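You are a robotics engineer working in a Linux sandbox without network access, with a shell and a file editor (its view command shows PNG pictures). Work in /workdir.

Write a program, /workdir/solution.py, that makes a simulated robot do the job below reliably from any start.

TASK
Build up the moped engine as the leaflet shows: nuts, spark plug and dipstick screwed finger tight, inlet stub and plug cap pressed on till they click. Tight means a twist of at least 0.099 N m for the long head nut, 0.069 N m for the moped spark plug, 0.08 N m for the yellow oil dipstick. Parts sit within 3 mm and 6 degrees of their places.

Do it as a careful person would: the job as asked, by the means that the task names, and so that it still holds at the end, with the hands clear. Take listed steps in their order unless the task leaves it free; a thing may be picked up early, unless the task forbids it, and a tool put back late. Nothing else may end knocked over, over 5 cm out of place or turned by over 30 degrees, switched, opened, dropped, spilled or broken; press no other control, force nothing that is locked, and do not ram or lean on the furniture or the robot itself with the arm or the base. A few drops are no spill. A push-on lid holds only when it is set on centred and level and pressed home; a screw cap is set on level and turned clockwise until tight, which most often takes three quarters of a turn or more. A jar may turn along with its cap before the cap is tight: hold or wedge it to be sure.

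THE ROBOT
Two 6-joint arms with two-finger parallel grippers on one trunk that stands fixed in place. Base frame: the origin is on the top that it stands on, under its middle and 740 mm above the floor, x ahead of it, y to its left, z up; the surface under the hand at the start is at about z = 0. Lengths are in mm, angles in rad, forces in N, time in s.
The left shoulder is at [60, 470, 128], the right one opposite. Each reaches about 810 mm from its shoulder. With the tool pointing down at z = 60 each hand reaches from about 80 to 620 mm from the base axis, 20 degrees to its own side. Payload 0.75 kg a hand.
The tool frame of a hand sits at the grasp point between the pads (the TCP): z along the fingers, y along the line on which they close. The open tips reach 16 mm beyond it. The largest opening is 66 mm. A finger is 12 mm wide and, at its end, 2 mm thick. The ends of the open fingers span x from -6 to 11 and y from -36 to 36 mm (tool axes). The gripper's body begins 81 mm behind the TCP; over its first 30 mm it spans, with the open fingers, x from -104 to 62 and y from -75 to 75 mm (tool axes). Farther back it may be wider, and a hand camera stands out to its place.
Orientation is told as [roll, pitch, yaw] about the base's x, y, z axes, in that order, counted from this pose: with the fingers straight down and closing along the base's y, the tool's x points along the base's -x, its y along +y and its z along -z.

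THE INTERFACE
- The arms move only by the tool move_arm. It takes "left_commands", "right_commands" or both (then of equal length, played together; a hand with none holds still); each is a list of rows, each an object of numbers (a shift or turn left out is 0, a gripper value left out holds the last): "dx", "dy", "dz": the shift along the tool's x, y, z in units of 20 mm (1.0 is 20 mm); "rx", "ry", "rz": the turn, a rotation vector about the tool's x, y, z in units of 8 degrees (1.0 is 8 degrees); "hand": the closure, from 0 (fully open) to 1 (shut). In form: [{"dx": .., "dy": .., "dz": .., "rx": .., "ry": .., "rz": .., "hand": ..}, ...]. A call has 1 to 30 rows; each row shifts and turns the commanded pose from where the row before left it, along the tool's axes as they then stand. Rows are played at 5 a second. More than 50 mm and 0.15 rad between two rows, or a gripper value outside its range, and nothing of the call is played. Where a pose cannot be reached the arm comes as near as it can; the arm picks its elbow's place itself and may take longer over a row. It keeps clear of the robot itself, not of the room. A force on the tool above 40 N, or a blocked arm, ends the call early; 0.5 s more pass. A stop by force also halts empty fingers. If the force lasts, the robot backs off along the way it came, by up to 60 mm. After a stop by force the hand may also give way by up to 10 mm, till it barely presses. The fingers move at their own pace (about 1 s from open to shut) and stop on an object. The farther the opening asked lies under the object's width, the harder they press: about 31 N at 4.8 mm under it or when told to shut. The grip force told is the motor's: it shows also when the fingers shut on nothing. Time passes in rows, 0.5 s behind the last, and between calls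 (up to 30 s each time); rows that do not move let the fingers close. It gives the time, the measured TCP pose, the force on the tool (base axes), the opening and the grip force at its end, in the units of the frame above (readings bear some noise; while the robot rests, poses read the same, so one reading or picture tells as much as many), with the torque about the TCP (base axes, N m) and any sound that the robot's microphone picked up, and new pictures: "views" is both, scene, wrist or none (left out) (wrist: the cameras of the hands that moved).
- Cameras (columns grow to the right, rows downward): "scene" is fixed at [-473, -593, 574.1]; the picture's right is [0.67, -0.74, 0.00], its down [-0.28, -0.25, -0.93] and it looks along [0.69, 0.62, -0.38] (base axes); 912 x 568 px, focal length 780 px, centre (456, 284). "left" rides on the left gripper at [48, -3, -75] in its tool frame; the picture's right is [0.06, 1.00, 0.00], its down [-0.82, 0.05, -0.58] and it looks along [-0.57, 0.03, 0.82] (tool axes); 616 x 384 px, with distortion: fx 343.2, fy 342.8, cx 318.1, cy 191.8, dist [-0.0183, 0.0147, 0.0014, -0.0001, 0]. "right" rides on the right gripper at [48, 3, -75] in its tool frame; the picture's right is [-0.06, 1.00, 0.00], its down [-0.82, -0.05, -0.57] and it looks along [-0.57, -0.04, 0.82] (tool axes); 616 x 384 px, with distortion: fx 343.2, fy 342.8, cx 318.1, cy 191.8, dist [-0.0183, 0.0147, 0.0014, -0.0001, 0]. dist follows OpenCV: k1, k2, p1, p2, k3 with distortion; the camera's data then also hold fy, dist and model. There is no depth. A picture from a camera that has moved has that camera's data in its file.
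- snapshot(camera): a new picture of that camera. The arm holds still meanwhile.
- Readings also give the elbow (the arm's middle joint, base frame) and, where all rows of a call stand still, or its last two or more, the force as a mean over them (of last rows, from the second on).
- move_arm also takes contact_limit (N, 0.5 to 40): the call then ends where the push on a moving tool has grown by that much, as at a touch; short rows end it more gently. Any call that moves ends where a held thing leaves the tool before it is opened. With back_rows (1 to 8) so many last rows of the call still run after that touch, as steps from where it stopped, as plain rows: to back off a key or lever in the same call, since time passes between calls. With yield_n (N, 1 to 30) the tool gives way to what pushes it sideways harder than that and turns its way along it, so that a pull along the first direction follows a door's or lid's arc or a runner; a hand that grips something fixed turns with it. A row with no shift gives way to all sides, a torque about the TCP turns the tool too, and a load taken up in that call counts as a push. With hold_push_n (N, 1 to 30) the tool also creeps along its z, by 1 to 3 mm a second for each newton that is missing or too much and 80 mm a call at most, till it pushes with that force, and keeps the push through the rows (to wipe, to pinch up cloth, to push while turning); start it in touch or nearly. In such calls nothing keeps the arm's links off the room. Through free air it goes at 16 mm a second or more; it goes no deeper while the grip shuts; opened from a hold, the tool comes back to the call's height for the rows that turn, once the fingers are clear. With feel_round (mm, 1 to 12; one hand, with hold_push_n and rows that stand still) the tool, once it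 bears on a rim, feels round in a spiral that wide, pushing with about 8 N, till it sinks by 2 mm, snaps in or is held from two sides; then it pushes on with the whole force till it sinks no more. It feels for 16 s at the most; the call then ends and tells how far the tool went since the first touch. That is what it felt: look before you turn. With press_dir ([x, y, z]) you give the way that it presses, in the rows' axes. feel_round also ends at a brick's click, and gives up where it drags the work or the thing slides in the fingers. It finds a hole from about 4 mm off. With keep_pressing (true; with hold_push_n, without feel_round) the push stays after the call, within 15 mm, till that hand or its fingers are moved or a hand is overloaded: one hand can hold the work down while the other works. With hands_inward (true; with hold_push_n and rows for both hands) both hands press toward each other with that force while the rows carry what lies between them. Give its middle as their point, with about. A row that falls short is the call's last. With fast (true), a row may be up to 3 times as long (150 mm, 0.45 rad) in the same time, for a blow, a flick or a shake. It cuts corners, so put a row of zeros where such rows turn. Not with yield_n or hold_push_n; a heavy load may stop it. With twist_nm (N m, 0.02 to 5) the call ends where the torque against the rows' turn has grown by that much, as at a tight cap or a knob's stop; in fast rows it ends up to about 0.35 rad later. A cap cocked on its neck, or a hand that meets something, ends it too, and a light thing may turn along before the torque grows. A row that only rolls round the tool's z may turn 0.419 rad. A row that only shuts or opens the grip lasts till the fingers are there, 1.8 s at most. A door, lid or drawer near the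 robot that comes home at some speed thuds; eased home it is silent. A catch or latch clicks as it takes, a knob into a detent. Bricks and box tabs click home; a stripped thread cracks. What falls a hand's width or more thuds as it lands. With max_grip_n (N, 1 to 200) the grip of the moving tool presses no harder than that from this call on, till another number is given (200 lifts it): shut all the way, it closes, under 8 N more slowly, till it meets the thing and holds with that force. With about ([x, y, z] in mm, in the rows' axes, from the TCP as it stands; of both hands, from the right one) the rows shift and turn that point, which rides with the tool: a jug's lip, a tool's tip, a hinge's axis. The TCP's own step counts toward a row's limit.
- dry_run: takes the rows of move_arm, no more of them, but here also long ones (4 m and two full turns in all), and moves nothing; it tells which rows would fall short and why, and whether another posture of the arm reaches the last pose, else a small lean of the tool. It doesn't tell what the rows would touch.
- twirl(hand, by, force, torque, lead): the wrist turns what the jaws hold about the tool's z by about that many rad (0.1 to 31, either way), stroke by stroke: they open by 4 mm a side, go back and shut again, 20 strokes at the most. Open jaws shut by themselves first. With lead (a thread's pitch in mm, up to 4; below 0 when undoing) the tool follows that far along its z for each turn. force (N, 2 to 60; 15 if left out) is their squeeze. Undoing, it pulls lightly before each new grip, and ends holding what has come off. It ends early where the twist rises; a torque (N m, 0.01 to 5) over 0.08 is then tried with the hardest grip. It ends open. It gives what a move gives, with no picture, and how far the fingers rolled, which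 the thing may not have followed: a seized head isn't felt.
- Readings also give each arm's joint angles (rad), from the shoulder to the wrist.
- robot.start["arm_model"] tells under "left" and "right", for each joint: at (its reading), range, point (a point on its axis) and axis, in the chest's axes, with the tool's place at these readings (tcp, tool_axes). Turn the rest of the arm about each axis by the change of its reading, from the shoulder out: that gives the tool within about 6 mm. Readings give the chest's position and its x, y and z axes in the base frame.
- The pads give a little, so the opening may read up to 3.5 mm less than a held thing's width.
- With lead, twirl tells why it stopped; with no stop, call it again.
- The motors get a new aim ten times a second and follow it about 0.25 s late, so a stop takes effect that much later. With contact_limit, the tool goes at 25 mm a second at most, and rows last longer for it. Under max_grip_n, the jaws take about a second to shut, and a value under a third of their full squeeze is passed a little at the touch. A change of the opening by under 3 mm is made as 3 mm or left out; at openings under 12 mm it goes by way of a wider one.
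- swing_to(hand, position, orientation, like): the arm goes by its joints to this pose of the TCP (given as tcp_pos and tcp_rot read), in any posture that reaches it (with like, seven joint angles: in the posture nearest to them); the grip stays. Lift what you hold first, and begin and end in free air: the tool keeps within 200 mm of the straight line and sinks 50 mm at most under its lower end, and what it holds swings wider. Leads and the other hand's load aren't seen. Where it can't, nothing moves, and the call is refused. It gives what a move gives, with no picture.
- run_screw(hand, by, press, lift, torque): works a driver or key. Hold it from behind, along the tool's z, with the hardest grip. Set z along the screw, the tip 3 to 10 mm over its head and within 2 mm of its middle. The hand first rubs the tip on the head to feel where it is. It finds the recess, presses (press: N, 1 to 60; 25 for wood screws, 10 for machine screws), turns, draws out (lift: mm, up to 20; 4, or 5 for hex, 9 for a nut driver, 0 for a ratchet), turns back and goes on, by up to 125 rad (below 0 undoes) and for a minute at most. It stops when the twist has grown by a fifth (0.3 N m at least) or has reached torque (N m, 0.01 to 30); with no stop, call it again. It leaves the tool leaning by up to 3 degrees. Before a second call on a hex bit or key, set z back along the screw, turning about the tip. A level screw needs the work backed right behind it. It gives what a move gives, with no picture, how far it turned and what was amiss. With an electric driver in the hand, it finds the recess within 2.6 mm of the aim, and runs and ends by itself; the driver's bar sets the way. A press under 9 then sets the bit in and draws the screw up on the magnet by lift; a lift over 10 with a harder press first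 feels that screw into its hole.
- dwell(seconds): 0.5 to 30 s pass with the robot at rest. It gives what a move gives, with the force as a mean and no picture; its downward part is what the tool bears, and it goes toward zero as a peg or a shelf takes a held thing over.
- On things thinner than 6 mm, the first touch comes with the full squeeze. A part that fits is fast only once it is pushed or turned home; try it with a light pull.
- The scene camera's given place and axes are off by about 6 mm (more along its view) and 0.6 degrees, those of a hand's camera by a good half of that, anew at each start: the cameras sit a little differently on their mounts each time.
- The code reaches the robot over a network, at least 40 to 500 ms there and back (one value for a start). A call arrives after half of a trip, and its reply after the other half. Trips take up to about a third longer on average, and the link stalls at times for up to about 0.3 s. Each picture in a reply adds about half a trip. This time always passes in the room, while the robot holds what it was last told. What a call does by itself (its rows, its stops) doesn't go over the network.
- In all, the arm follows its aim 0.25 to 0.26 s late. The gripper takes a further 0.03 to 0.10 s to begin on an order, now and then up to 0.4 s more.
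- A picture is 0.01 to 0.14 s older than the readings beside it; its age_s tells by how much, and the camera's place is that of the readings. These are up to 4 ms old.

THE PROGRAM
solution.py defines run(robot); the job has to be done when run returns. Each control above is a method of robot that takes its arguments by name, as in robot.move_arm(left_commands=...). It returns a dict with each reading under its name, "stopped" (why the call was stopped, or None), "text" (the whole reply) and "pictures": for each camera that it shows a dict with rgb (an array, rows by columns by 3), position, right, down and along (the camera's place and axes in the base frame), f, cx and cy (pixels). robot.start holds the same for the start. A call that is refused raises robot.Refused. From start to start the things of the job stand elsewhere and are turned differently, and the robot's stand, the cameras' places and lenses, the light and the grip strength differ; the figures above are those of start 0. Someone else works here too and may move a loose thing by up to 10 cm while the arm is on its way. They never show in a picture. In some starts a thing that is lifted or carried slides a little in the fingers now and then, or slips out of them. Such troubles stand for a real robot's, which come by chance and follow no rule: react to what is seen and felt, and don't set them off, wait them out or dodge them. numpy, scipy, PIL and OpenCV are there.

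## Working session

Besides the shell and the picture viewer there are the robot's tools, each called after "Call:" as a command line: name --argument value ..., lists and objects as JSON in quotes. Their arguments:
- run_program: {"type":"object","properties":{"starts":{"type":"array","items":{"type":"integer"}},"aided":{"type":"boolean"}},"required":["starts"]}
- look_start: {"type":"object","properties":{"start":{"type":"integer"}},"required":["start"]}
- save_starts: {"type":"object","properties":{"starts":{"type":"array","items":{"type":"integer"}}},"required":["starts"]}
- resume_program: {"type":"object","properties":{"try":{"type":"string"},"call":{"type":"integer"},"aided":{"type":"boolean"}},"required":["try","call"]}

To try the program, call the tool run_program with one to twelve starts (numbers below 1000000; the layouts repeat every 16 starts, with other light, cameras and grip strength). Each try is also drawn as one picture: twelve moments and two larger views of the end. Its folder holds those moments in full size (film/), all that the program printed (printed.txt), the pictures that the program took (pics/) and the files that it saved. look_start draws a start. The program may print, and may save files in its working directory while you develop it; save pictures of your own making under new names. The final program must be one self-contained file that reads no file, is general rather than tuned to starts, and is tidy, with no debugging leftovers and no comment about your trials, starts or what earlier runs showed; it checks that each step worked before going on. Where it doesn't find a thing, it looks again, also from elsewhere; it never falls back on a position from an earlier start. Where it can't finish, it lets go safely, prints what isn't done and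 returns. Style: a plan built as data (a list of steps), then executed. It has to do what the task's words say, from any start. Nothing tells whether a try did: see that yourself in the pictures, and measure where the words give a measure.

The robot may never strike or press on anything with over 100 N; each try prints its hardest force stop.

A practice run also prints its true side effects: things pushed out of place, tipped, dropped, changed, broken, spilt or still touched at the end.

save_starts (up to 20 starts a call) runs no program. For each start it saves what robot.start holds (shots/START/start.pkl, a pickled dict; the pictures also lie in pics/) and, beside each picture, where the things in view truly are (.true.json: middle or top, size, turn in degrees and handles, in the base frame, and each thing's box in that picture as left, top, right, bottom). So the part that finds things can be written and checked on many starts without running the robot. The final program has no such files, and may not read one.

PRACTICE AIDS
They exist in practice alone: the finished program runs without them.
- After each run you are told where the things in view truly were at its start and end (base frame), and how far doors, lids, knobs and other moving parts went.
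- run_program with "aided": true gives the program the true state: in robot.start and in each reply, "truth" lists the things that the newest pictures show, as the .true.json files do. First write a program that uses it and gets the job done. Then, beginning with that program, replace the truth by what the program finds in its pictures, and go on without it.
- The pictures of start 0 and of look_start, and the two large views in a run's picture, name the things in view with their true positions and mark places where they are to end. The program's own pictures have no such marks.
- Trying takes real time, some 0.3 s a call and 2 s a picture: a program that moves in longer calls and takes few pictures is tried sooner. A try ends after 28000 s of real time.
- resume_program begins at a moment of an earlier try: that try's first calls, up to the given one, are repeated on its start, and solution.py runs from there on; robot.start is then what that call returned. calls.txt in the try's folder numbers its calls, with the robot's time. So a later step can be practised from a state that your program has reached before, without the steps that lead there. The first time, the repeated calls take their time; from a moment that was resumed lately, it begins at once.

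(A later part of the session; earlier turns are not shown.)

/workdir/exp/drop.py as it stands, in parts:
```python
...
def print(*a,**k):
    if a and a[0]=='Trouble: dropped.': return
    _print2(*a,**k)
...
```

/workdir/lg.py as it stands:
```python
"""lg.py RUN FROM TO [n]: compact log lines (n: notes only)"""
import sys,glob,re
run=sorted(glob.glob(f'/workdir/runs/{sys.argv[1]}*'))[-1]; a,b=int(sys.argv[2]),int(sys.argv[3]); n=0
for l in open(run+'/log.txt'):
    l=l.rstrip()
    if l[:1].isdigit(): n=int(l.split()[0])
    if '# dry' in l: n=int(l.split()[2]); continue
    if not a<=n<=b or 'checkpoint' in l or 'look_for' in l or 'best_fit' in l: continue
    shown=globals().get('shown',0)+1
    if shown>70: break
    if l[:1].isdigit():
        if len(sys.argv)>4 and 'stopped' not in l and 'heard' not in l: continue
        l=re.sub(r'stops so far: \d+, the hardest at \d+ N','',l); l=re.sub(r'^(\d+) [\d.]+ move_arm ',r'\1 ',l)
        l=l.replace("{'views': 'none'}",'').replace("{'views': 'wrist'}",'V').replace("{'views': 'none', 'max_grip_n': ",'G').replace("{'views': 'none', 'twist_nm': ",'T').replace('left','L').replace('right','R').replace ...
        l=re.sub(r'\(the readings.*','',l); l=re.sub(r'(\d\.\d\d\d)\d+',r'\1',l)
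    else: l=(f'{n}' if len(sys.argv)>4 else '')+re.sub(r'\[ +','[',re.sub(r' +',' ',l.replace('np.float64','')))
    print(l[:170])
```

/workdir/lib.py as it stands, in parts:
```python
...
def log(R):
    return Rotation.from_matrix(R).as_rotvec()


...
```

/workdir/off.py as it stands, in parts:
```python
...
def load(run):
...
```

Call:
run_program --starts '[46,47,33,36,37,38,40,43]'

```text
start 46: the program ran to its end; ended at 2971 s after 1405 calls; force stops 0; side effects: none; picture: runs/042_start46/film.png
truly, at the start (base frame, mm): green base gasket middle [257.0, 549.0, 25.0], turned -95.0 degrees; cylinder barrel middle [96.0, 252.0, 35.0], turned -79.0 degrees; copper head gasket middle [367.0, 540.0, 25.0], turned -95.0 degrees; cylinder head middle [261.0, 375.0, 18.0], turned -2.0 degrees; thick head washer middle [196.0, -26.0, 22.0], turned -88.0 degrees; thick head washer middle [198.0, -65.0, 22.0], turned -88.0 degrees; thick head washer middle [199.0, -105.0, 22.0], turned -88.0 degrees; thick head washer middle [201.0, -145.0, 22.0], turned -88.0 degrees; reed valve block middle [299.0, -241.0, 23.0], turned 93.0 degrees; long head nut middle [232.0, -127.0, 19.0], turned 92.0 degrees; long head nut middle [143.0, 88.0, 7.0], turned -26.0 degrees; long head nut middle [355.0, 130.0, 15.0], turned 54.0 degrees; long head nut middle [110.0, -280.0, 7.0], turned -41.0 degrees; black inlet stub middle [292.0, -67.0, 28.0], turned -52.0 degrees; yellow oil dipstick middle [360.0, 26.0, 22.0], turned -12.0 degrees; moped spark plug middle [356.0, -108.0, 64.0], turned -88.0 degrees
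truly, at the end (base frame, mm): cylinder barrel middle [295.0, 215.0, 137.0], turned -90.0 degrees; cylinder head middle [295.0, 205.0, 191.0], turned -90.0 degrees; thick head washer middle [323.0, 177.0, 196.0], turned -102.0 degrees; thick head washer middle [267.0, 233.0, 196.0], turned -102.0 degrees; reed valve block middle [295.0, 121.0, 89.0], turned -90.0 degrees; long head nut middle [267.0, 233.0, 211.0], turned 16.0 degrees; long head nut middle [267.0, 177.0, 211.0], turned -5.0 degrees; long head nut middle [323.0, 177.0, 211.0], turned 6.0 degrees; long head nut middle [323.0, 233.0, 211.0], turned -73.0 degrees; black inlet stub middle [295.0, 121.0, 112.0], turned -26.0 degrees; yellow oil dipstick middle [295.0, 59.0, 100.0], turned 137.0 degrees; moped spark plug middle [295.0, 205.0, 211.0], turned -30.0 degrees; red plug cap middle [295.0, 205.0, 246.0], turned -133.0 degrees; jet needle middle [375.0, -333.0, 44.0], turned -90.0 degrees; float chamber lid middle [237.0, -392.0, 32.0], turned -90.0 degrees; brass float middle [302.0, -345.0, 38.0], turned -90.0 degrees
[105] Trouble: the reed block does not sit on its seat.
[119] Trouble: the reed block does not sit on its seat.
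block@133 stub@205 dipstick@343 gasket@375 barrel@409 gasket@437 head@469 washer@499 washer@530 washer@589 washer@645 nut@787 nut@913 nut@1077 nut@1201 plug@1336 cap@1403 ALL DONE

start 47: the program ran to its end; ended at 2597 s after 1356 calls; force stops 0; side effects: none; picture: runs/042_start47/film.png
truly, at the start (base frame, mm): green base gasket middle [294.0, 490.0, 25.0], turned -104.0 degrees; cylinder barrel middle [212.0, 313.0, 35.0], turned 114.0 degrees; copper head gasket middle [401.0, 463.0, 25.0], turned -104.0 degrees; cylinder head middle [363.0, 325.0, 18.0], turned -93.0 degrees; thick head washer middle [225.0, -102.0, 22.0], turned -90.0 degrees; thick head washer middle [225.0, -142.0, 22.0], turned -90.0 degrees; thick head washer middle [225.0, -182.0, 22.0], turned -90.0 degrees; thick head washer middle [225.0, -222.0, 22.0], turned -90.0 degrees; reed valve block middle [448.0, -265.0, 23.0], turned 170.0 degrees; long head nut middle [122.0, -29.0, 7.0], turned 168.0 degrees; long head nut middle [156.0, -91.0, 7.0], turned 47.0 degrees; long head nut middle [160.0, 70.0, 7.0], turned -144.0 degrees; long head nut middle [158.0, -372.0, 7.0], turned -102.0 degrees; black inlet stub middle [274.0, -249.0, 28.0], turned -73.0 degrees; yellow oil dipstick middle [358.0, -26.0, 22.0], turned -93.0 degrees; moped spark plug middle [381.0, -190.0, 64.0], turned -90.0 degrees
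truly, at the end (base frame, mm): cylinder barrel middle [295.0, 165.0, 137.0], turned -90.0 degrees; cylinder head middle [295.0, 156.0, 191.0], turned -90.0 degrees; thick head washer middle [323.0, 127.0, 196.0], turned -81.0 degrees; thick head washer middle [267.0, 183.0, 196.0], turned -24.0 degrees; thick head washer middle [267.0, 127.0, 196.0], turned -67.0 degrees; thick head washer middle [323.0, 183.0, 196.0], turned -95.0 degrees; reed valve block middle [295.0, 71.0, 89.0], turned 90.0 degrees; long head nut middle [323.0, 127.0, 211.0], turned -83.0 degrees; long head nut middle [267.0, 127.0, 211.0], turned -75.0 degrees; long head nut middle [267.0, 183.0, 211.0], turned -58.0 degrees; long head nut middle [158.0, -372.0, 7.0], turned -102.0 degrees; black inlet stub middle [295.0, 71.0, 112.0], turned 46.0 degrees; yellow oil dipstick middle [295.0, 9.0, 100.0], turned -59.0 degrees; moped spark plug middle [381.0, -190.0, 64.0], turned -90.0 degrees; red plug cap middle [168.0, -266.0, 10.0], turned 170.0 degrees; jet needle middle [375.0, -383.0, 44.0], turned -90.0 degrees
block@107 stub@187 dipstick@295 gasket@330 barrel@365 [382] Trouble: the copper head gasket slipped out of the fingers.
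[429] Trouble: the copper head gasket slipped out of the fingers.
[454] Trouble: the copper head gasket does not sit on its seat.
gasket@506 head@533 washer@590 washer@645 washer@708 washer@763 nut@909 nut@1035 nut@1202 [1229] Trouble: the right arm was short of its aim.
[1248] Trouble: the right arm was short of its aim.
[1269] Trouble: the right arm was short of its aim.
[1293] Trouble: the right arm was short of its aim.
[1312] Trouble: the right arm was short of its aim.
[1327] Trouble: the right arm was short of its aim.
[1354] Trouble: the right arm was short of its aim.
GAVE UP the head nut could not be mounted

start 33: the program ran to its end; ended at 2943 s after 1391 calls; force stops 0; side effects: none; picture: runs/042_start33/film.png
truly, at the start (base frame, mm): green base gasket middle [349.0, 432.0, 25.0], turned -84.0 degrees; cylinder barrel middle [150.0, 224.0, 35.0], turned 47.0 degrees; copper head gasket middle [458.0, 443.0, 25.0], turned -84.0 degrees; cylinder head middle [324.0, 265.0, 18.0], turned -65.0 degrees; thick head washer middle [225.0, -152.0, 22.0], turned -90.0 degrees; thick head washer middle [225.0, -192.0, 22.0], turned -90.0 degrees; thick head washer middle [225.0, -232.0, 22.0], turned -90.0 degrees; thick head washer middle [225.0, -272.0, 22.0], turned -90.0 degrees; reed valve block middle [134.0, -90.0, 23.0], turned 28.0 degrees; long head nut middle [146.0, 121.0, 7.0], turned 104.0 degrees; long head nut middle [125.0, 57.0, 7.0], turned 137.0 degrees; long head nut middle [315.0, -317.0, 19.0], turned 85.0 degrees; long head nut middle [154.0, -13.0, 7.0], turned -129.0 degrees; black inlet stub middle [172.0, -244.0, 16.0], turned -81.0 degrees; yellow oil dipstick middle [406.0, -79.0, 24.0], turned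 -9.0 degrees; moped spark plug middle [381.0, -240.0, 64.0], turned -90.0 degrees
truly, at the end (base frame, mm): cylinder barrel middle [295.0, 115.0, 137.0], turned -90.0 degrees; cylinder head middle [295.0, 105.0, 191.0], turned -90.0 degrees; thick head washer middle [323.0, 77.0, 196.0], turned -140.0 degrees; thick head washer middle [267.0, 77.0, 196.0], turned -157.0 degrees; thick head washer middle [267.0, 133.0, 196.0], turned -144.0 degrees; reed valve block middle [295.0, 21.0, 89.0], turned 90.0 degrees; long head nut middle [323.0, 133.0, 211.0], turned 1.0 degrees; long head nut middle [267.0, 133.0, 211.0], turned -58.0 degrees; long head nut middle [323.0, 77.0, 211.0], turned -75.0 degrees; long head nut middle [267.0, 77.0, 211.0], turned -97.0 degrees; black inlet stub middle [295.0, 21.0, 112.0], turned 123.0 degrees; yellow oil dipstick middle [295.0, -41.0, 100.0], turned 57.0 degrees; moped spark plug middle [295.0, 105.0, 211.0], turned -44.0 degrees; red plug cap middle [295.0, 105.0, 246.0], turned -89.0 degrees; jet needle middle [375.0, -433.0, 44.0], turned -90.0 degrees; brass float middle [302.0, -445.0, 38.0], turned -90.0 degrees
block@76 stub@138 dipstick@267 gasket@297 barrel@332 gasket@362 head@390 washer@451 washer@515 washer@577 washer@634 nut@755 nut@884 nut@1025 nut@1152 plug@1298 cap@1389 ALL DONE

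start 36: the program ran to its end; ended at 2866 s after 1267 calls; force stops 0; side effects: none; picture: runs/042_start36/film.png
truly, at the start (base frame, mm): green base gasket middle [347.0, 415.0, 25.0], turned -86.0 degrees; cylinder barrel middle [126.0, 203.0, 35.0], turned 67.0 degrees; copper head gasket middle [456.0, 423.0, 25.0], turned -86.0 degrees; cylinder head middle [315.0, 279.0, 18.0], turned 15.0 degrees; reed valve block middle [336.0, -260.0, 35.0], turned -2.0 degrees; long head nut middle [407.0, 10.0, 7.0], turned -137.0 degrees; long head nut middle [78.0, -170.0, 7.0], turned 64.0 degrees; long head nut middle [488.0, -300.0, 7.0], turned -16.0 degrees; long head nut middle [491.0, -205.0, 7.0], turned -39.0 degrees; black inlet stub middle [210.0, -90.0, 16.0], turned -126.0 degrees; yellow oil dipstick middle [309.0, -100.0, 14.0], turned 36.0 degrees; moped spark plug middle [381.0, -240.0, 64.0], turned -90.0 degrees; red plug cap middle [508.0, -245.0, 10.0], turned 36.0 degrees; engine parts board middle [305.0, -240.0, 21.0], turned -90.0 degrees; engine leaflet middle [534.0, 50.0, 133.0], turned -90.0 degrees; jet needle middle [375.0, -433.0, 44.0], turned -90.0 degrees
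truly, at the end (base frame, mm): cylinder barrel middle [295.0, 115.0, 137.0], turned -91.0 degrees; cylinder head middle [295.0, 105.0, 191.0], turned 90.0 degrees; thick head washer middle [267.0, 77.0, 196.0], turned -96.0 degrees; thick head washer middle [323.0, 77.0, 196.0], turned -93.0 degrees; reed valve block middle [295.0, 21.0, 89.0], turned 90.0 degrees; long head nut middle [323.0, 133.0, 211.0], turned 3.0 degrees; long head nut middle [267.0, 133.0, 211.0], turned -61.0 degrees; long head nut middle [323.0, 77.0, 211.0], turned -15.0 degrees; long head nut middle [267.0, 77.0, 211.0], turned -76.0 degrees; black inlet stub middle [295.0, 21.0, 112.0], turned -94.0 degrees; yellow oil dipstick middle [295.0, -41.0, 100.0], turned -61.0 degrees; moped spark plug middle [295.0, 105.0, 211.0], turned -15.0 degrees; red plug cap middle [295.0, 105.0, 246.0], turned -72.0 degrees; jet needle middle [375.0, -433.0, 44.0], turned -90.0 degrees; brass float middle [302.0, -445.0, 38.0], turned -90.0 degrees; float chamber lid middle [237.0, -492.0, 32.0], turned -90.0 degrees
block@67 stub@109 dipstick@224 gasket@251 barrel@289 gasket@317 head@346 washer@401 washer@459 washer@515 washer@572 nut@692 nut@812 nut@940 nut@1071 plug@1202 cap@1265 ALL DONE

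start 37: the program ran to its end; ended at 2670 s after 1378 calls; force stops 0; side effects: none; picture: runs/042_start37/film.png
truly, at the start (base frame, mm): green base gasket middle [396.0, 409.0, 25.0], turned -56.0 degrees; cylinder barrel middle [146.0, 96.0, 35.0], turned 138.0 degrees; copper head gasket middle [487.0, 471.0, 25.0], turned -56.0 degrees; cylinder head middle [212.0, 332.0, 18.0], turned 9.0 degrees; thick head washer middle [229.0, -109.0, 22.0], turned -89.0 degrees; thick head washer middle [230.0, -149.0, 22.0], turned -89.0 degrees; thick head washer middle [230.0, -189.0, 22.0], turned -89.0 degrees; thick head washer middle [231.0, -229.0, 22.0], turned -89.0 degrees; reed valve block middle [330.0, -278.0, 35.0], turned 109.0 degrees; long head nut middle [399.0, 38.0, 7.0], turned 17.0 degrees; long head nut middle [348.0, -169.0, 19.0], turned -8.0 degrees; long head nut middle [371.0, -44.0, 7.0], turned -126.0 degrees; long head nut middle [217.0, -289.0, 19.0], turned 178.0 degrees; black inlet stub middle [210.0, -23.0, 20.0], turned -85.0 degrees; yellow oil dipstick middle [472.0, -270.0, 15.0], turned 138.0 degrees; moped spark plug middle [386.0, -194.0, 64.0], turned -89.0 degrees
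truly, at the end (base frame, mm): cylinder barrel middle [295.0, 165.0, 137.0], turned -90.0 degrees; cylinder head middle [296.0, 155.0, 191.0], turned 89.0 degrees; thick head washer middle [323.0, 183.0, 196.0], turned -95.0 degrees; thick head washer middle [323.0, 127.0, 196.0], turned -94.0 degrees; reed valve block middle [295.0, 71.0, 89.0], turned -90.0 degrees; long head nut middle [267.0, 127.0, 211.0], turned 36.0 degrees; long head nut middle [323.0, 183.0, 211.0], turned -2.0 degrees; long head nut middle [267.0, 183.0, 211.0], turned -3.0 degrees; long head nut middle [323.0, 127.0, 211.0], turned -106.0 degrees; black inlet stub middle [295.0, 71.0, 112.0], turned -34.0 degrees; yellow oil dipstick middle [295.0, 9.0, 100.0], turned 118.0 degrees; moped spark plug middle [296.0, 155.0, 211.0], turned -45.0 degrees; red plug cap middle [296.0, 155.0, 246.0], turned -28.0 degrees; jet needle middle [375.0, -383.0, 44.0], turned -90.0 degrees; brass float middle [302.0, -395.0, 38.0], turned -90.0 degrees; float chamber lid middle [237.0, -442.0, 32.0], turned -90.0 degrees
block@72 stub@135 dipstick@249 gasket@277 barrel@307 gasket@336 head@369 washer@423 washer@478 washer@532 washer@588 nut@736 nut@859 nut@980 [992] Trouble: the fingers missed the head nut.
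[1064] Trouble: the head nut does not go in.
nut@1175 plug@1309 cap@1376 ALL DONE

start 38: the program ran to its end; ended at 3281 s after 1543 calls; force stops 0; side effects: none; picture: runs/042_start38/film.png
truly, at the start (base frame, mm): green base gasket middle [262.0, 397.0, 25.0], turned -86.0 degrees; cylinder barrel middle [69.0, 216.0, 35.0], turned -73.0 degrees; copper head gasket middle [371.0, 404.0, 25.0], turned -86.0 degrees; cylinder head middle [321.0, 259.0, 18.0], turned -104.0 degrees; thick head washer middle [222.0, -161.0, 22.0], turned -90.0 degrees; thick head washer middle [222.0, -201.0, 22.0], turned -90.0 degrees; thick head washer middle [222.0, -241.0, 22.0], turned -90.0 degrees; thick head washer middle [222.0, -281.0, 22.0], turned -90.0 degrees; reed valve block middle [136.0, -132.0, 23.0], turned -122.0 degrees; long head nut middle [265.0, -110.0, 7.0], turned -141.0 degrees; long head nut middle [316.0, -93.0, 7.0], turned -50.0 degrees; long head nut middle [480.0, -177.0, 7.0], turned -157.0 degrees; long head nut middle [465.0, -229.0, 7.0], turned -92.0 degrees; black inlet stub middle [358.0, -94.0, 16.0], turned -101.0 degrees; yellow oil dipstick middle [334.0, -348.0, 26.0], turned -91.0 degrees; moped spark plug middle [378.0, -249.0, 64.0], turned -90.0 degrees
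truly, at the end (base frame, mm): cylinder barrel middle [295.0, 115.0, 137.0], turned -90.0 degrees; cylinder head middle [296.0, 105.0, 191.0], turned -91.0 degrees; thick head washer middle [323.0, 133.0, 196.0], turned -93.0 degrees; thick head washer middle [323.0, 77.0, 196.0], turned -126.0 degrees; reed valve block middle [295.0, 21.0, 89.0], turned -90.0 degrees; long head nut middle [323.0, 133.0, 211.0], turned -85.0 degrees; long head nut middle [267.0, 133.0, 211.0], turned -59.0 degrees; long head nut middle [267.0, 77.0, 211.0], turned -90.0 degrees; long head nut middle [323.0, 77.0, 211.0], turned -16.0 degrees; black inlet stub middle [295.0, 21.0, 112.0], turned -95.0 degrees; yellow oil dipstick middle [295.0, -41.0, 100.0], turned 74.0 degrees; moped spark plug middle [296.0, 105.0, 211.0], turned -44.0 degrees; red plug cap middle [296.0, 105.0, 246.0], turned -151.0 degrees; jet needle middle [375.0, -433.0, 44.0], turned -90.0 degrees; brass float middle [302.0, -445.0, 38.0], turned -90.0 degrees; float chamber lid middle [237.0, -492.0, 32.0], turned -90.0 degrees
block@111 [145] Trouble: the inlet stub sits askew in the fingers.
stub@219 dipstick@366 [385] Trouble: the fingers missed the green base gasket.
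gasket@419 barrel@457 [477] Trouble: the copper head gasket does not go in.
gasket@504 head@533 [564] Trouble: the washer is not where it was.
washer@624 washer@678 washer@742 washer@795 nut@919 nut@1056 nut@1186 nut@1316 plug@1450 [1464] Trouble: the plug cap slipped out of the fingers.
cap@1541 ALL DONE

start 40: the program ran to its end; ended at 3605 s after 1561 calls; force stops 0; side effects: none; picture: runs/042_start40/film.png
truly, at the start (base frame, mm): green base gasket middle [232.0, 424.0, 25.0], turned -71.0 degrees; cylinder barrel middle [209.0, 246.0, 35.0], turned 122.0 degrees; copper head gasket middle [336.0, 459.0, 25.0], turned -71.0 degrees; cylinder head middle [367.0, 277.0, 18.0], turned -96.0 degrees; thick head washer middle [225.0, -152.0, 22.0], turned -90.0 degrees; thick head washer middle [225.0, -192.0, 22.0], turned -90.0 degrees; thick head washer middle [225.0, -232.0, 22.0], turned -90.0 degrees; thick head washer middle [225.0, -272.0, 22.0], turned -90.0 degrees; reed valve block middle [387.0, 41.0, 23.0], turned -62.0 degrees; long head nut middle [405.0, -15.0, 7.0], turned -118.0 degrees; long head nut middle [263.0, -234.0, 19.0], turned -100.0 degrees; long head nut middle [44.0, -222.0, 7.0], turned 144.0 degrees; long head nut middle [456.0, -385.0, 7.0], turned 36.0 degrees; black inlet stub middle [170.0, -207.0, 16.0], turned 175.0 degrees; yellow oil dipstick middle [393.0, -65.0, 14.0], turned -172.0 degrees; moped spark plug middle [381.0, -240.0, 64.0], turned -90.0 degrees
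truly, at the end (base frame, mm): cylinder barrel middle [295.0, 115.0, 137.0], turned -90.0 degrees; cylinder head middle [295.0, 106.0, 191.0], turned -90.0 degrees; thick head washer middle [323.0, 133.0, 196.0], turned -101.0 degrees; thick head washer middle [323.0, 77.0, 196.0], turned -76.0 degrees; reed valve block middle [295.0, 21.0, 89.0], turned -90.0 degrees; long head nut middle [323.0, 77.0, 211.0], turned -11.0 degrees; long head nut middle [267.0, 77.0, 211.0], turned 102.0 degrees; long head nut middle [323.0, 133.0, 211.0], turned -10.0 degrees; long head nut middle [267.0, 133.0, 211.0], turned -3.0 degrees; black inlet stub middle [295.0, 21.0, 112.0], turned -150.0 degrees; yellow oil dipstick middle [295.0, -41.0, 100.0], turned 73.0 degrees; moped spark plug middle [295.0, 106.0, 211.0], turned -44.0 degrees; red plug cap middle [295.0, 105.0, 246.0], turned -104.0 degrees; jet needle middle [375.0, -433.0, 44.0], turned -90.0 degrees; brass float middle [302.0, -445.0, 38.0], turned -90.0 degrees; float chamber lid middle [237.0, -492.0, 32.0], turned -90.0 degrees
block@100 stub@143 dipstick@274 gasket@310 barrel@341 gasket@370 head@398 washer@455 washer@513 washer@568 washer@624 [671] Trouble: the head nut slipped out of the fingers.
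[715] Trouble: the head nut slipped out of the fingers.
[784] Trouble: the head nut does not sit on its seat.
nut@945 nut@1071 [1092] Trouble: the head nut slipped out of the fingers.
nut@1222 nut@1344 plug@1480 cap@1559 ALL DONE

start 43: the program ran to its end; ended at 3336 s after 1661 calls; force stops 1, the hardest at 40 N; side effects: none; picture: runs/042_start43/film.png
truly, at the start (base frame, mm): green base gasket middle [293.0, 399.0, 25.0], turned -83.0 degrees; cylinder barrel middle [149.0, 62.0, 35.0], turned -174.0 degrees; copper head gasket middle [402.0, 412.0, 25.0], turned -83.0 degrees; cylinder head middle [356.0, 255.0, 18.0], turned 82.0 degrees; thick head washer middle [230.0, -148.0, 22.0], turned -88.0 degrees; thick head washer middle [232.0, -228.0, 22.0], turned -88.0 degrees; thick head washer middle [233.0, -268.0, 22.0], turned -88.0 degrees; reed valve block middle [382.0, -75.0, 23.0], turned -173.0 degrees; long head nut middle [120.0, -124.0, 7.0], turned -134.0 degrees; long head nut middle [522.0, -351.0, 7.0], turned -65.0 degrees; long head nut middle [248.0, -375.0, 7.0], turned 134.0 degrees; black inlet stub middle [323.0, -235.0, 28.0], turned -139.0 degrees; yellow oil dipstick middle [476.0, -300.0, 14.0], turned -2.0 degrees; moped spark plug middle [388.0, -231.0, 64.0], turned -88.0 degrees; red plug cap middle [172.0, -272.0, 10.0], turned -136.0 degrees; engine parts board middle [312.0, -234.0, 21.0], turned -88.0 degrees
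truly, at the end (base frame, mm): cylinder barrel middle [295.0, 115.0, 137.0], turned -91.0 degrees; cylinder head middle [295.0, 105.0, 191.0], turned 90.0 degrees; thick head washer middle [323.0, 77.0, 196.0], turned -92.0 degrees; thick head washer middle [323.0, 133.0, 196.0], turned -94.0 degrees; reed valve block middle [295.0, 21.0, 89.0], turned -90.0 degrees; long head nut middle [323.0, 77.0, 211.0], turned -77.0 degrees; long head nut middle [267.0, 77.0, 211.0], turned -22.0 degrees; long head nut middle [267.0, 133.0, 211.0], turned -60.0 degrees; long head nut middle [323.0, 133.0, 211.0], turned -59.0 degrees; black inlet stub middle [295.0, 21.0, 112.0], turned -109.0 degrees; yellow oil dipstick middle [295.0, -41.0, 100.0], turned 56.0 degrees; moped spark plug middle [295.0, 105.0, 211.0], turned -13.0 degrees; red plug cap middle [295.0, 105.0, 246.0], turned 15.0 degrees; jet needle middle [375.0, -433.0, 44.0], turned -90.0 degrees; brass float middle [302.0, -445.0, 38.0], turned -90.0 degrees; float chamber lid middle [237.0, -492.0, 32.0], turned -90.0 degrees
block@88 stub@147 [227] Trouble: the right arm was stopped in row 4 (right hand): the force on the tool passed its limit at 40 N (the readings are from after the stop); the commanded pose is now the measured one.
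[234] Trouble: the dipstick does not sit on its seat.
dipstick@302 gasket@338 barrel@374 [393] Trouble: the copper head gasket does not go in.
gasket@437 head@465 washer@522 washer@587 [651] Trouble: the washer does not sit on its seat.
washer@717 washer@771 [879] Trouble: the head nut is not between the fingers.
[885] Trouble: the head nut is not fast.
[954] Trouble: the head nut is not between the fingers.
[960] Trouble: the head nut is not fast.
nut@989 [1020] Trouble: the fingers missed the head nut.
nut@1165 nut@1311 nut@1437 plug@1567 cap@1659 ALL DONE
```

```bash
cd /workdir; python3 lg.py 042_start47 1200 1296 | cut -c1-200 | head -130
```

```text
1200 L 9 V [285.0 136.6 279.2] [2.3 -3.5 2.1] [0.01 0.0 0.06] 22.3 0.1
1202 L 23 V [270.9 140.0 281.9] [1.7 -3.2 1.2] [0.07 0.05 -0.02] 22.3 0.0
 # sits True [0. 0.5 -0.5] False
 # pick head nut [156. -375. 6.] ((-6.4), 'right', 'z', 4, 'd', 3, 'open', 22, 'tilt', 15) 2.8s
1211 L 10  [264.7 408.1 291.7] [1.3 -1.0 1.8] [0.03 0.0 0.01] 22.3 0.0
1213 R 12 V [169.0 -361.7 73.9] [1.0 0.1 1.4] [-0.02 0.02 -0.01] 24.8 0.0
1215 R 30  [173.9 -373.2 73.2] [1.3 -0.6 1.7] [0.0 0.02 0.0] 24.8 0.1
1216 R 4 V [173.0 -373.0 72.9] [1.5 -0.9 1.6] [0.0 0.02 0.06] 24.8 0.1
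 # sight head nut 2 40 [156. -375. 6.] -> [([156.0, -374.0, 7.0], 91), ([156.0, -374.0, 7.0], 91)] 0s
 # pick head nut [156. -374. 7.] ((-6.0), 'right', 'z', 4, 'd', 5.5, 'open', 26, 'tilt', 0) 3.6s
1226 R 2 G200} [172.3 -373.1 72.3] [0.5 0.1 0.2] [0.04 0.0 0.03] 24.8 0.2
1228 R 10 V [168.2 -368.9 60.7] [2.1 0.6 -0.5] [-0.04 0.02 0.03] 24.8 0.0  R hand out of reach approached as far as the arm can: row 4 (row 4: the arm would meet the robo
1229 2454.3 swing_to R 0 {'hand': 'R' 'like': [0.579 -0.497 0.0 2.637 0.145 1.087 -2.262]} [166.3 -371.0 61.7] [-2.6 -0.7 -1.4] [0.01 -0.06 -0.02] 24.8 0.0
 # bring TROUBLE the right arm was short of its aim
 # Trouble: the right arm was short of its aim.
 # pick head nut [156. -374. 7.] ((-7.3), 'right', 'z', 4, 'd', 4, 'open', 26, 'tilt', 12) 3.5s
1238 R 7 V [175.5 -376.7 77.8] [-2.6 -0.9 -0.3] [-0.04 -0.05 0.01] 24.8 0.1
1240 R 22 V [166.7 -357.2 77.1] [-1.9 -3.0 -0.7] [0.02 0.03 0.01] 24.8 0.0
 # sight head nut 2 40 [156. -374. 7.] -> [([156.0, -375.0, 7.0], 90), ([156.0, -375.0, 7.0], 90)] 0s
 # pick head nut [156. -375. 7.] ((-6.5), 'right', 'z', 4, 'd', 5.5, 'open', 26, 'tilt', 0) 1.8s
1245 R 2 G200} [167.1 -356.7 77.5] [-0.2 -1.4 -0.6] [0.02 0.02 0.0] 24.8 0.1
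1247 R 18 V [168.7 -368.6 55.1] [2.5 2.5 1.3] [-0.02 0.0 0.03] 24.8 0.0  R hand out of reach approached as far as the arm can: row 11 (row 11: the arm would meet the robo
1248 2471.4 swing_to R 0 {'hand': 'R' 'like': [0.75 -0.525 0.0 2.669 0.0 1.021 0.634]} [165.8 -370.6 57.1] [-1.1 -1.5 -1.0] [0.02 -0.02 -0.04] 24.8 0.1
 # bring TROUBLE the right arm was short of its aim
 # Trouble: the right arm was short of its aim.
 # pick head nut [156. -375. 7.] ((-8.4), 'right', 'z', 4, 'd', 3, 'open', 22, 'tilt', 15) 2.1s
1255 R 9 V [170.7 -365.4 78.5] [-1.7 0.0 -1.3] [-0.01 -0.08 0.0] 24.8 0.0
1257 R 28 V [144.1 -358.1 75.0] [-1.5 0.5 1.8] [-0.02 0.03 -0.06] 24.8 0.1
 # sight head nut 2 40 [156. -375. 7.] -> [([156.0, -375.0, 7.0], 90), ([156.0, -375.0, 7.0], 90)] 0s
 # pick head nut [156. -375. 7.] ((-8.4), 'right', 'z', 4, 'd', 3, 'open', 22, 'tilt', 15) 2.1s
1263 R 2 G200} [144.2 -358.7 74.8] [-0.1 0.7 -0.2] [0.07 0.01 -0.01] 21.8 0.0
1265 R 18 V [170.4 -360.6 48.0] [-0.8 1.0 1.2] [-0.06 -0.04 -0.03] 21.8 0.1
1266 R 4  [169.9 -365.7 30.8] [-0.2 -0.1 0.9] [-0.02 0.04 -0.03] 21.8 0.0
1267 R 2  [170.5 -365.0 29.3] [-0.2 1.2 1.7] [0.01 0.03 -0.06] 21.8 0.2
1268 R 3  [170.1 -365.9 25.0] [-0.9 0.1 1.2] [0.0 0.02 -0.03] 21.8 0.1  R hand out of reach approached as far as the arm can: row 2 (row 2: the arm would meet the robot's
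1269 2495.1 swing_to R 0 {'hand': 'R' 'like': [0.908 -0.258 0.0 2.623 -0.136 0.99 1.152]} [169.5 -367.4 28.0] [-0.5 -0.1 -2.1] [0.04 -0.04 0.01] 21.8 0.1
 # bring TROUBLE the right arm was short of its aim
 # Trouble: the right arm was short of its aim.
1270 R 5  [171.4 -357.7 62.3] [0.1 0.3 -2.2] [0.02 -0.06 -0.02] 21.8 0.0
 # pick head nut [156. -375. 7.] ((-9.7), 'right', 'z', 4, 'd', 3, 'open', 22, 'tilt', 15) 1.8s
1277 R 9 V [171.2 -373.0 79.9] [1.1 1.3 0.3] [-0.03 0.0 -0.03] 21.8 0.1
1279 R 21 V [144.8 -356.2 76.9] [-0.6 0.2 1.1] [-0.03 0.02 -0.03] 21.8 0.2
 # sight head nut 2 40 [156. -375. 7.] -> [([156.0, -375.0, 7.0], 92), ([156.0, -375.0, 7.0], 92)] 0s
 # pick head nut [156. -375. 7.] ((-9.2), 'right', 'z', 4, 'd', 4, 'open', 22, 'tilt', 15) 2.4s
1285 R 2 G200} [145.5 -356.6 75.9] [-0.4 0.0 0.3] [0.0 -0.01 -0.09] 21.8 0.1
1287 R 30  [152.0 -352.4 82.6] [-0.5 0.9 1.4] [-0.03 -0.01 -0.06] 21.8 0.0
1288 R 26 V [165.4 -359.3 46.8] [-0.2 1.2 0.1] [-0.02 -0.01 -0.03] 21.8 0.0
1289 R 4  [165.4 -364.1 30.1] [-0.2 0.8 1.2] [-0.02 0.04 -0.01] 21.8 0.0
1290 R 2  [165.2 -364.1 29.8] [0.1 0.4 0.9] [-0.05 0.0 0.06] 21.8 0.1
1291 R 2  [164.3 -362.1 29.6] [0.3 -0.3 0.4] [-0.04 0.02 0.09] 21.8 0.1
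1292 R 3  [164.5 -362.3 27.6] [0.1 1.9 2.0] [-0.04 0.02 0.02] 21.8 0.0  R hand out of reach approached as far as the arm can: row 1 (row 1: the arm would meet the robot's
1293 2528.4 swing_to R 0 {'hand': 'R' 'like': [0.937 -0.264 0.0 2.618 -0.122 1.009 -1.972]} [163.6 -364.0 29.0] [0.2 -0.2 -3.0] [0.02 0.01 0.06] 21.8 0.0
 # bring TROUBLE the right arm was short of its aim
 # Trouble: the right arm was short of its aim.
1294 R 5  [166.3 -353.5 63.0] [0.0 -1.0 -2.5] [0.05 -0.05 -0.06] 21.8 0.0
 # pick head nut [156. -374. 7.] ((-10.3), 'right', 'z', 4, 'd', 4, 'open', 26, 'tilt', 12) 1.5s
```

```bash
cd /workdir && cat > an75.py <<'E'
import pickle,sys
f=open(f'runs/{sys.argv[1]}/log.pkl','rb'); a,b=int(sys.argv[2]),int(sys.argv[3])
while True:
    try: n,name,kw,r=pickle.load(f)
    except EOFError: break
    if a<=n<=b and (name=='dry_run' or 'reach' in r['text'] or 'body' in r['text']):
        t=r['text']; print(n,name,' | '.join(l for l in t.split('\n') if not l.startswith(('left_','right_','chest','clock')))[:420])
E
python3 an75.py 042_start47 1200 1270 | head -30
```

```text
1228 move_arm right hand out of reach, approached as far as the arm can: row 4 (row 4: the arm would meet the robot's body; short by 7.0 mm and 0.105 rad) | right joints allow a turn about the tool's z of: [0.524, 0.0]
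1247 move_arm right hand out of reach, approached as far as the arm can: row 11 (row 11: the arm would meet the robot's body; short by 2.0 mm and 0.087 rad) | right joints allow a turn about the tool's z of: [0.0, -1.396]
1268 move_arm right hand out of reach, approached as far as the arm can: row 2 (row 2: the arm would meet the robot's body; short by 5.0 mm and 0.0 rad) | right joints allow a turn about the tool's z of: [1.92, 0.0]
```

```bash
cd /workdir && grep -n "dry_run" rec.py | cut -c1-200; sed -n 1,60p rec.py | cut -c1-220; cat src/10_geom.py | sed -n 60,146p
```

```text
13:            if name!='dry_run': pickle.dump((s.n,name,kw,{k:v for k,v in r.items() if k!='pictures'}),s.small); s.small.flush()
15:            if name=='dry_run':


# ---- development only
import pickle, time, traceback, os, sys
np.set_printoptions(suppress=True,linewidth=200,precision=2)
class Rec:
    def __init__(s,robot,n=0):
        s.r=robot; s.start=robot.start; s.Refused=robot.Refused; s.last=robot.start; s.n=n; s.f=open('log.txt','w'); s.small=open('log.pkl','wb'); s.truths=[]; s.since=0
    def __getattr__(s,name):
        def f(**kw):
            s.n+=1
            r=getattr(s.r,name)(**kw); s.last=r
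            if name!='dry_run': pickle.dump((s.n,name,kw,{k:v for k,v in r.items() if k!='pictures'}),s.small); s.small.flush()
            if r.get('pictures'): s.truths+=[(s.n,t['name'],t['centre']) for t in r.get('truth') or () if t.get('centre') is not None]
            if name=='dry_run':
                if 'short' in r['text']: print('  # dry',s.n,r['text'][:200],file=s.f,flush=True)
                return r
            if name=='snapshot': print(s.n,name,kw,file=s.f,flush=True); return r
            std=('clock','left_','right_','chest','left joints','right joints')
            extra=[l for l in r['text'].split('\n') if l.strip() and not l.startswith(std)]
            h='left' if 'left_commands' in kw or kw.get('hand')=='left' or kw.get('camera')=='left' else 'right'
            opts={k:v for k,v in kw.items() if not k.endswith('commands') and k not in('position','orientation')}
            print(s.n,r['clock'],name,h,len(kw.get(h+'_commands',())),opts,r[h+'_tcp_pos'],r[h+'_ft_force'],r[h+'_wrist_torque'],r[h+'_gripper_width'],r[h+'_gripper_force'],r['stopped'] or '',*extra,file=s.f,flush=True)
            return r
        return f
REC=None
def note(*a):
    if REC: print('  #',*a,file=REC.f,flush=True)
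def shared():
    d={'K'+k.name:k for k in globals().values() if isinstance(k,Kind)}
    for k,h in HOLDS.items():
        for i,w in enumerate([h.top,*h.waists]): d[f'W{k.name}{i}']=w
    d.update({'S'+k.name:k.shape for k in list(d.values()) if isinstance(k,Kind)})
    d.update({f'P{i}':p for i,p in enumerate(PLAN)})
    d['robot']=REC
    return d
def dump(obj,path):
    ids={id(v):k for k,v in shared().items() if v is not None}
    class P(pickle.Pickler):
        def persistent_id(s,o): return ids.get(id(o))
        def reducer_override(s,o):
            if isinstance(o,type) and o.__module__==Arm.__module__ and o.__name__ in globals(): return eval,("__import__('builtins')._G['%s']"%o.__name__,)
            return NotImplemented
    with open(path,'wb') as f: P(f).dump(obj)
def undump(path):
    import builtins; builtins._G=globals(); d=shared()
    class U(pickle.Unpickler):
        def persistent_load(s,k): return d.get(k)
    return U(open(path,'rb')).load()
def checkpoint(bench,tag):
    os.makedirs('ck',exist_ok=True); dump(bench,f'ck/{REC.n}.pkl'); note('checkpoint',REC.n,tag)
    with open('ck/list.txt','a') as f: print(REC.n,tag,file=f)
def overlay(view,items,centre,half,size=240,text=''):
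    uv=view.project(centre); sc=size/2/max(half*view.f/max(view.depth(centre),20),25)
    M=np.array([[sc,0,size/2-sc*uv[0]],[0,sc,size/2-sc*uv[1]]]); im=(255*(cv2.warpAffine(view.rgb,M,(size,size),flags=cv2.INTER_CUBIC)/255.)**.7).astype(np.uint8)
    for shape,T,screens,col in items:
        for p in Edges(shape,T,view,screens).uv[::2]@M[:,:2].T+M[:,2]: cv2.circle(im,(int(p[0]*16),int(p[1]*16)),6,col,-1,cv2.LINE_AA,4)
    im=im[::-1,::-1].copy(); cv2.putText(im,text,(2,12),0,.42,(0,255,0)); return im
_fit,_find,_busy,_count=fit,find,[0],[0]
def shot(shape,T,views,screens,text,extra=None):
def nudge(T, d):
    """The inverse of gap: T shifted by d[:3] and turned about its origin by d[3:]."""
    return pose(T[:3, 3] + d[:3], exp(d[3:]) @ T[:3, :3])


def frame(p, z, x):
    """The pose at p with this z axis and its x axis as near to x as can be."""
    z = unit(z)
    x = unit(x - np.dot(x, z) * z)
    return pose(p, np.c_[x, np.cross(z, x), z])


def heading(angle):
    return np.array([np.cos(angle), np.sin(angle), 0.0])


def wrap(angle, period=2 * np.pi):
    return (angle + period / 2) % period - period / 2


def yaw_of(T):
    return np.arctan2(T[1, 0], T[0, 0])


def angle_between(a, b):
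    return np.arccos(np.clip(np.dot(unit(a), unit(b)), -1, 1))


def skew(v):
    o = np.zeros(len(v))
    return np.stack([o, -v[:, 2], v[:, 1], v[:, 2], o, -v[:, 0], -v[:, 1], v[:, 0], o], 1).reshape(-1, 3, 3)


DOWN = pose(R=np.diag([-1.0, 1.0, -1.0]))


def tool_at(p, yaw=0.0, pitch=0.0):
    """Fingers down; the camera looks toward the heading yaw, and more steeply down with pitch."""
    return pose(p) @ turn(Z, yaw) @ turn(Y, pitch) @ DOWN


# -------------------------------------------------------------- kinematics
# Six joints: waist, shoulder, elbow, forearm roll, wrist pitch, wrist roll.

SIDE = {"left": 1, "right": -1}
SHOULDER = {hand: np.array([60.0, 470.0 * s, 128.0]) for hand, s in SIDE.items()}
UPPER_ARM, FOREARM, HAND = np.array([59.55, 0.0, 300.0]), 300.0, 199.8
JOINT_LOW = np.array([-2.9, -1.6, 0.42, -2.6, 0.35, -2.95])
JOINT_HIGH = np.array([2.9, 1.18, 2.9, 2.6, 2.15, 2.95])
STIFFNESS = np.array([43.0, 265.0, 227.0, 10.4, 37.0, 10.4])


def chain(hand, q):
    """The tool's pose, and each joint's axis and a point on it."""
    R1 = exp(Z * q[0]) @ exp(Y * q[1])
    R2 = R1 @ exp(Y * q[2])
    R3 = R2 @ exp(Z * q[3])
    R4 = R3 @ exp(Y * q[4]) @ exp(Z * q[5])
    elbow = SHOULDER[hand] + R1 @ UPPER_ARM
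    wrist = elbow + R2[:, 2] * FOREARM
    axes = np.array([Z, R1[:, 1], R2[:, 1], R2[:, 2], R3[:, 1], R4[:, 2]])
    points = np.array([SHOULDER[hand], SHOULDER[hand], elbow, elbow, wrist, wrist])
    return pose(wrist + R4[:, 2] * HAND, R4), axes, points


def forward(hand, q):
    return chain(hand, q)[0]


def jacobian(hand, q):
    T, axes, points = chain(hand, q)
    return np.c_[np.cross(axes, T[:3, 3] - points), axes].T


def inverse(hand, T):
    """Joint angles for T with the elbow up and the wrist bent down, or None if it is too far."""
    w = T[:3, 3] - T[:3, 2] * HAND - SHOULDER[hand]
    a, b, d = norm(UPPER_ARM), FOREARM, norm(w)
    if not abs(a - b) + 1 < d < a + b:
        return None
    upper = np.arctan2(np.hypot(w[0], w[1]), w[2]) - np.arccos((a * a + d * d - b * b) / (2 * a * d))
    lean = np.arctan2(UPPER_ARM[0], UPPER_ARM[2])
    q0, q1 = np.arctan2(w[1], w[0]), upper - lean
    q2 = np.pi - np.arccos((a * a + b * b - d * d) / (2 * a * b)) + lean
    W = (exp(Z * q0) @ exp(Y * (q1 + q2))).T @ T[:3, :3]
    return np.array([q0, q1, q2, np.arctan2(W[1, 2], W[0, 2]), np.arccos(np.clip(W[2, 2], -1, 1)),
                     np.arctan2(W[2, 1], -W[2, 0])])
```

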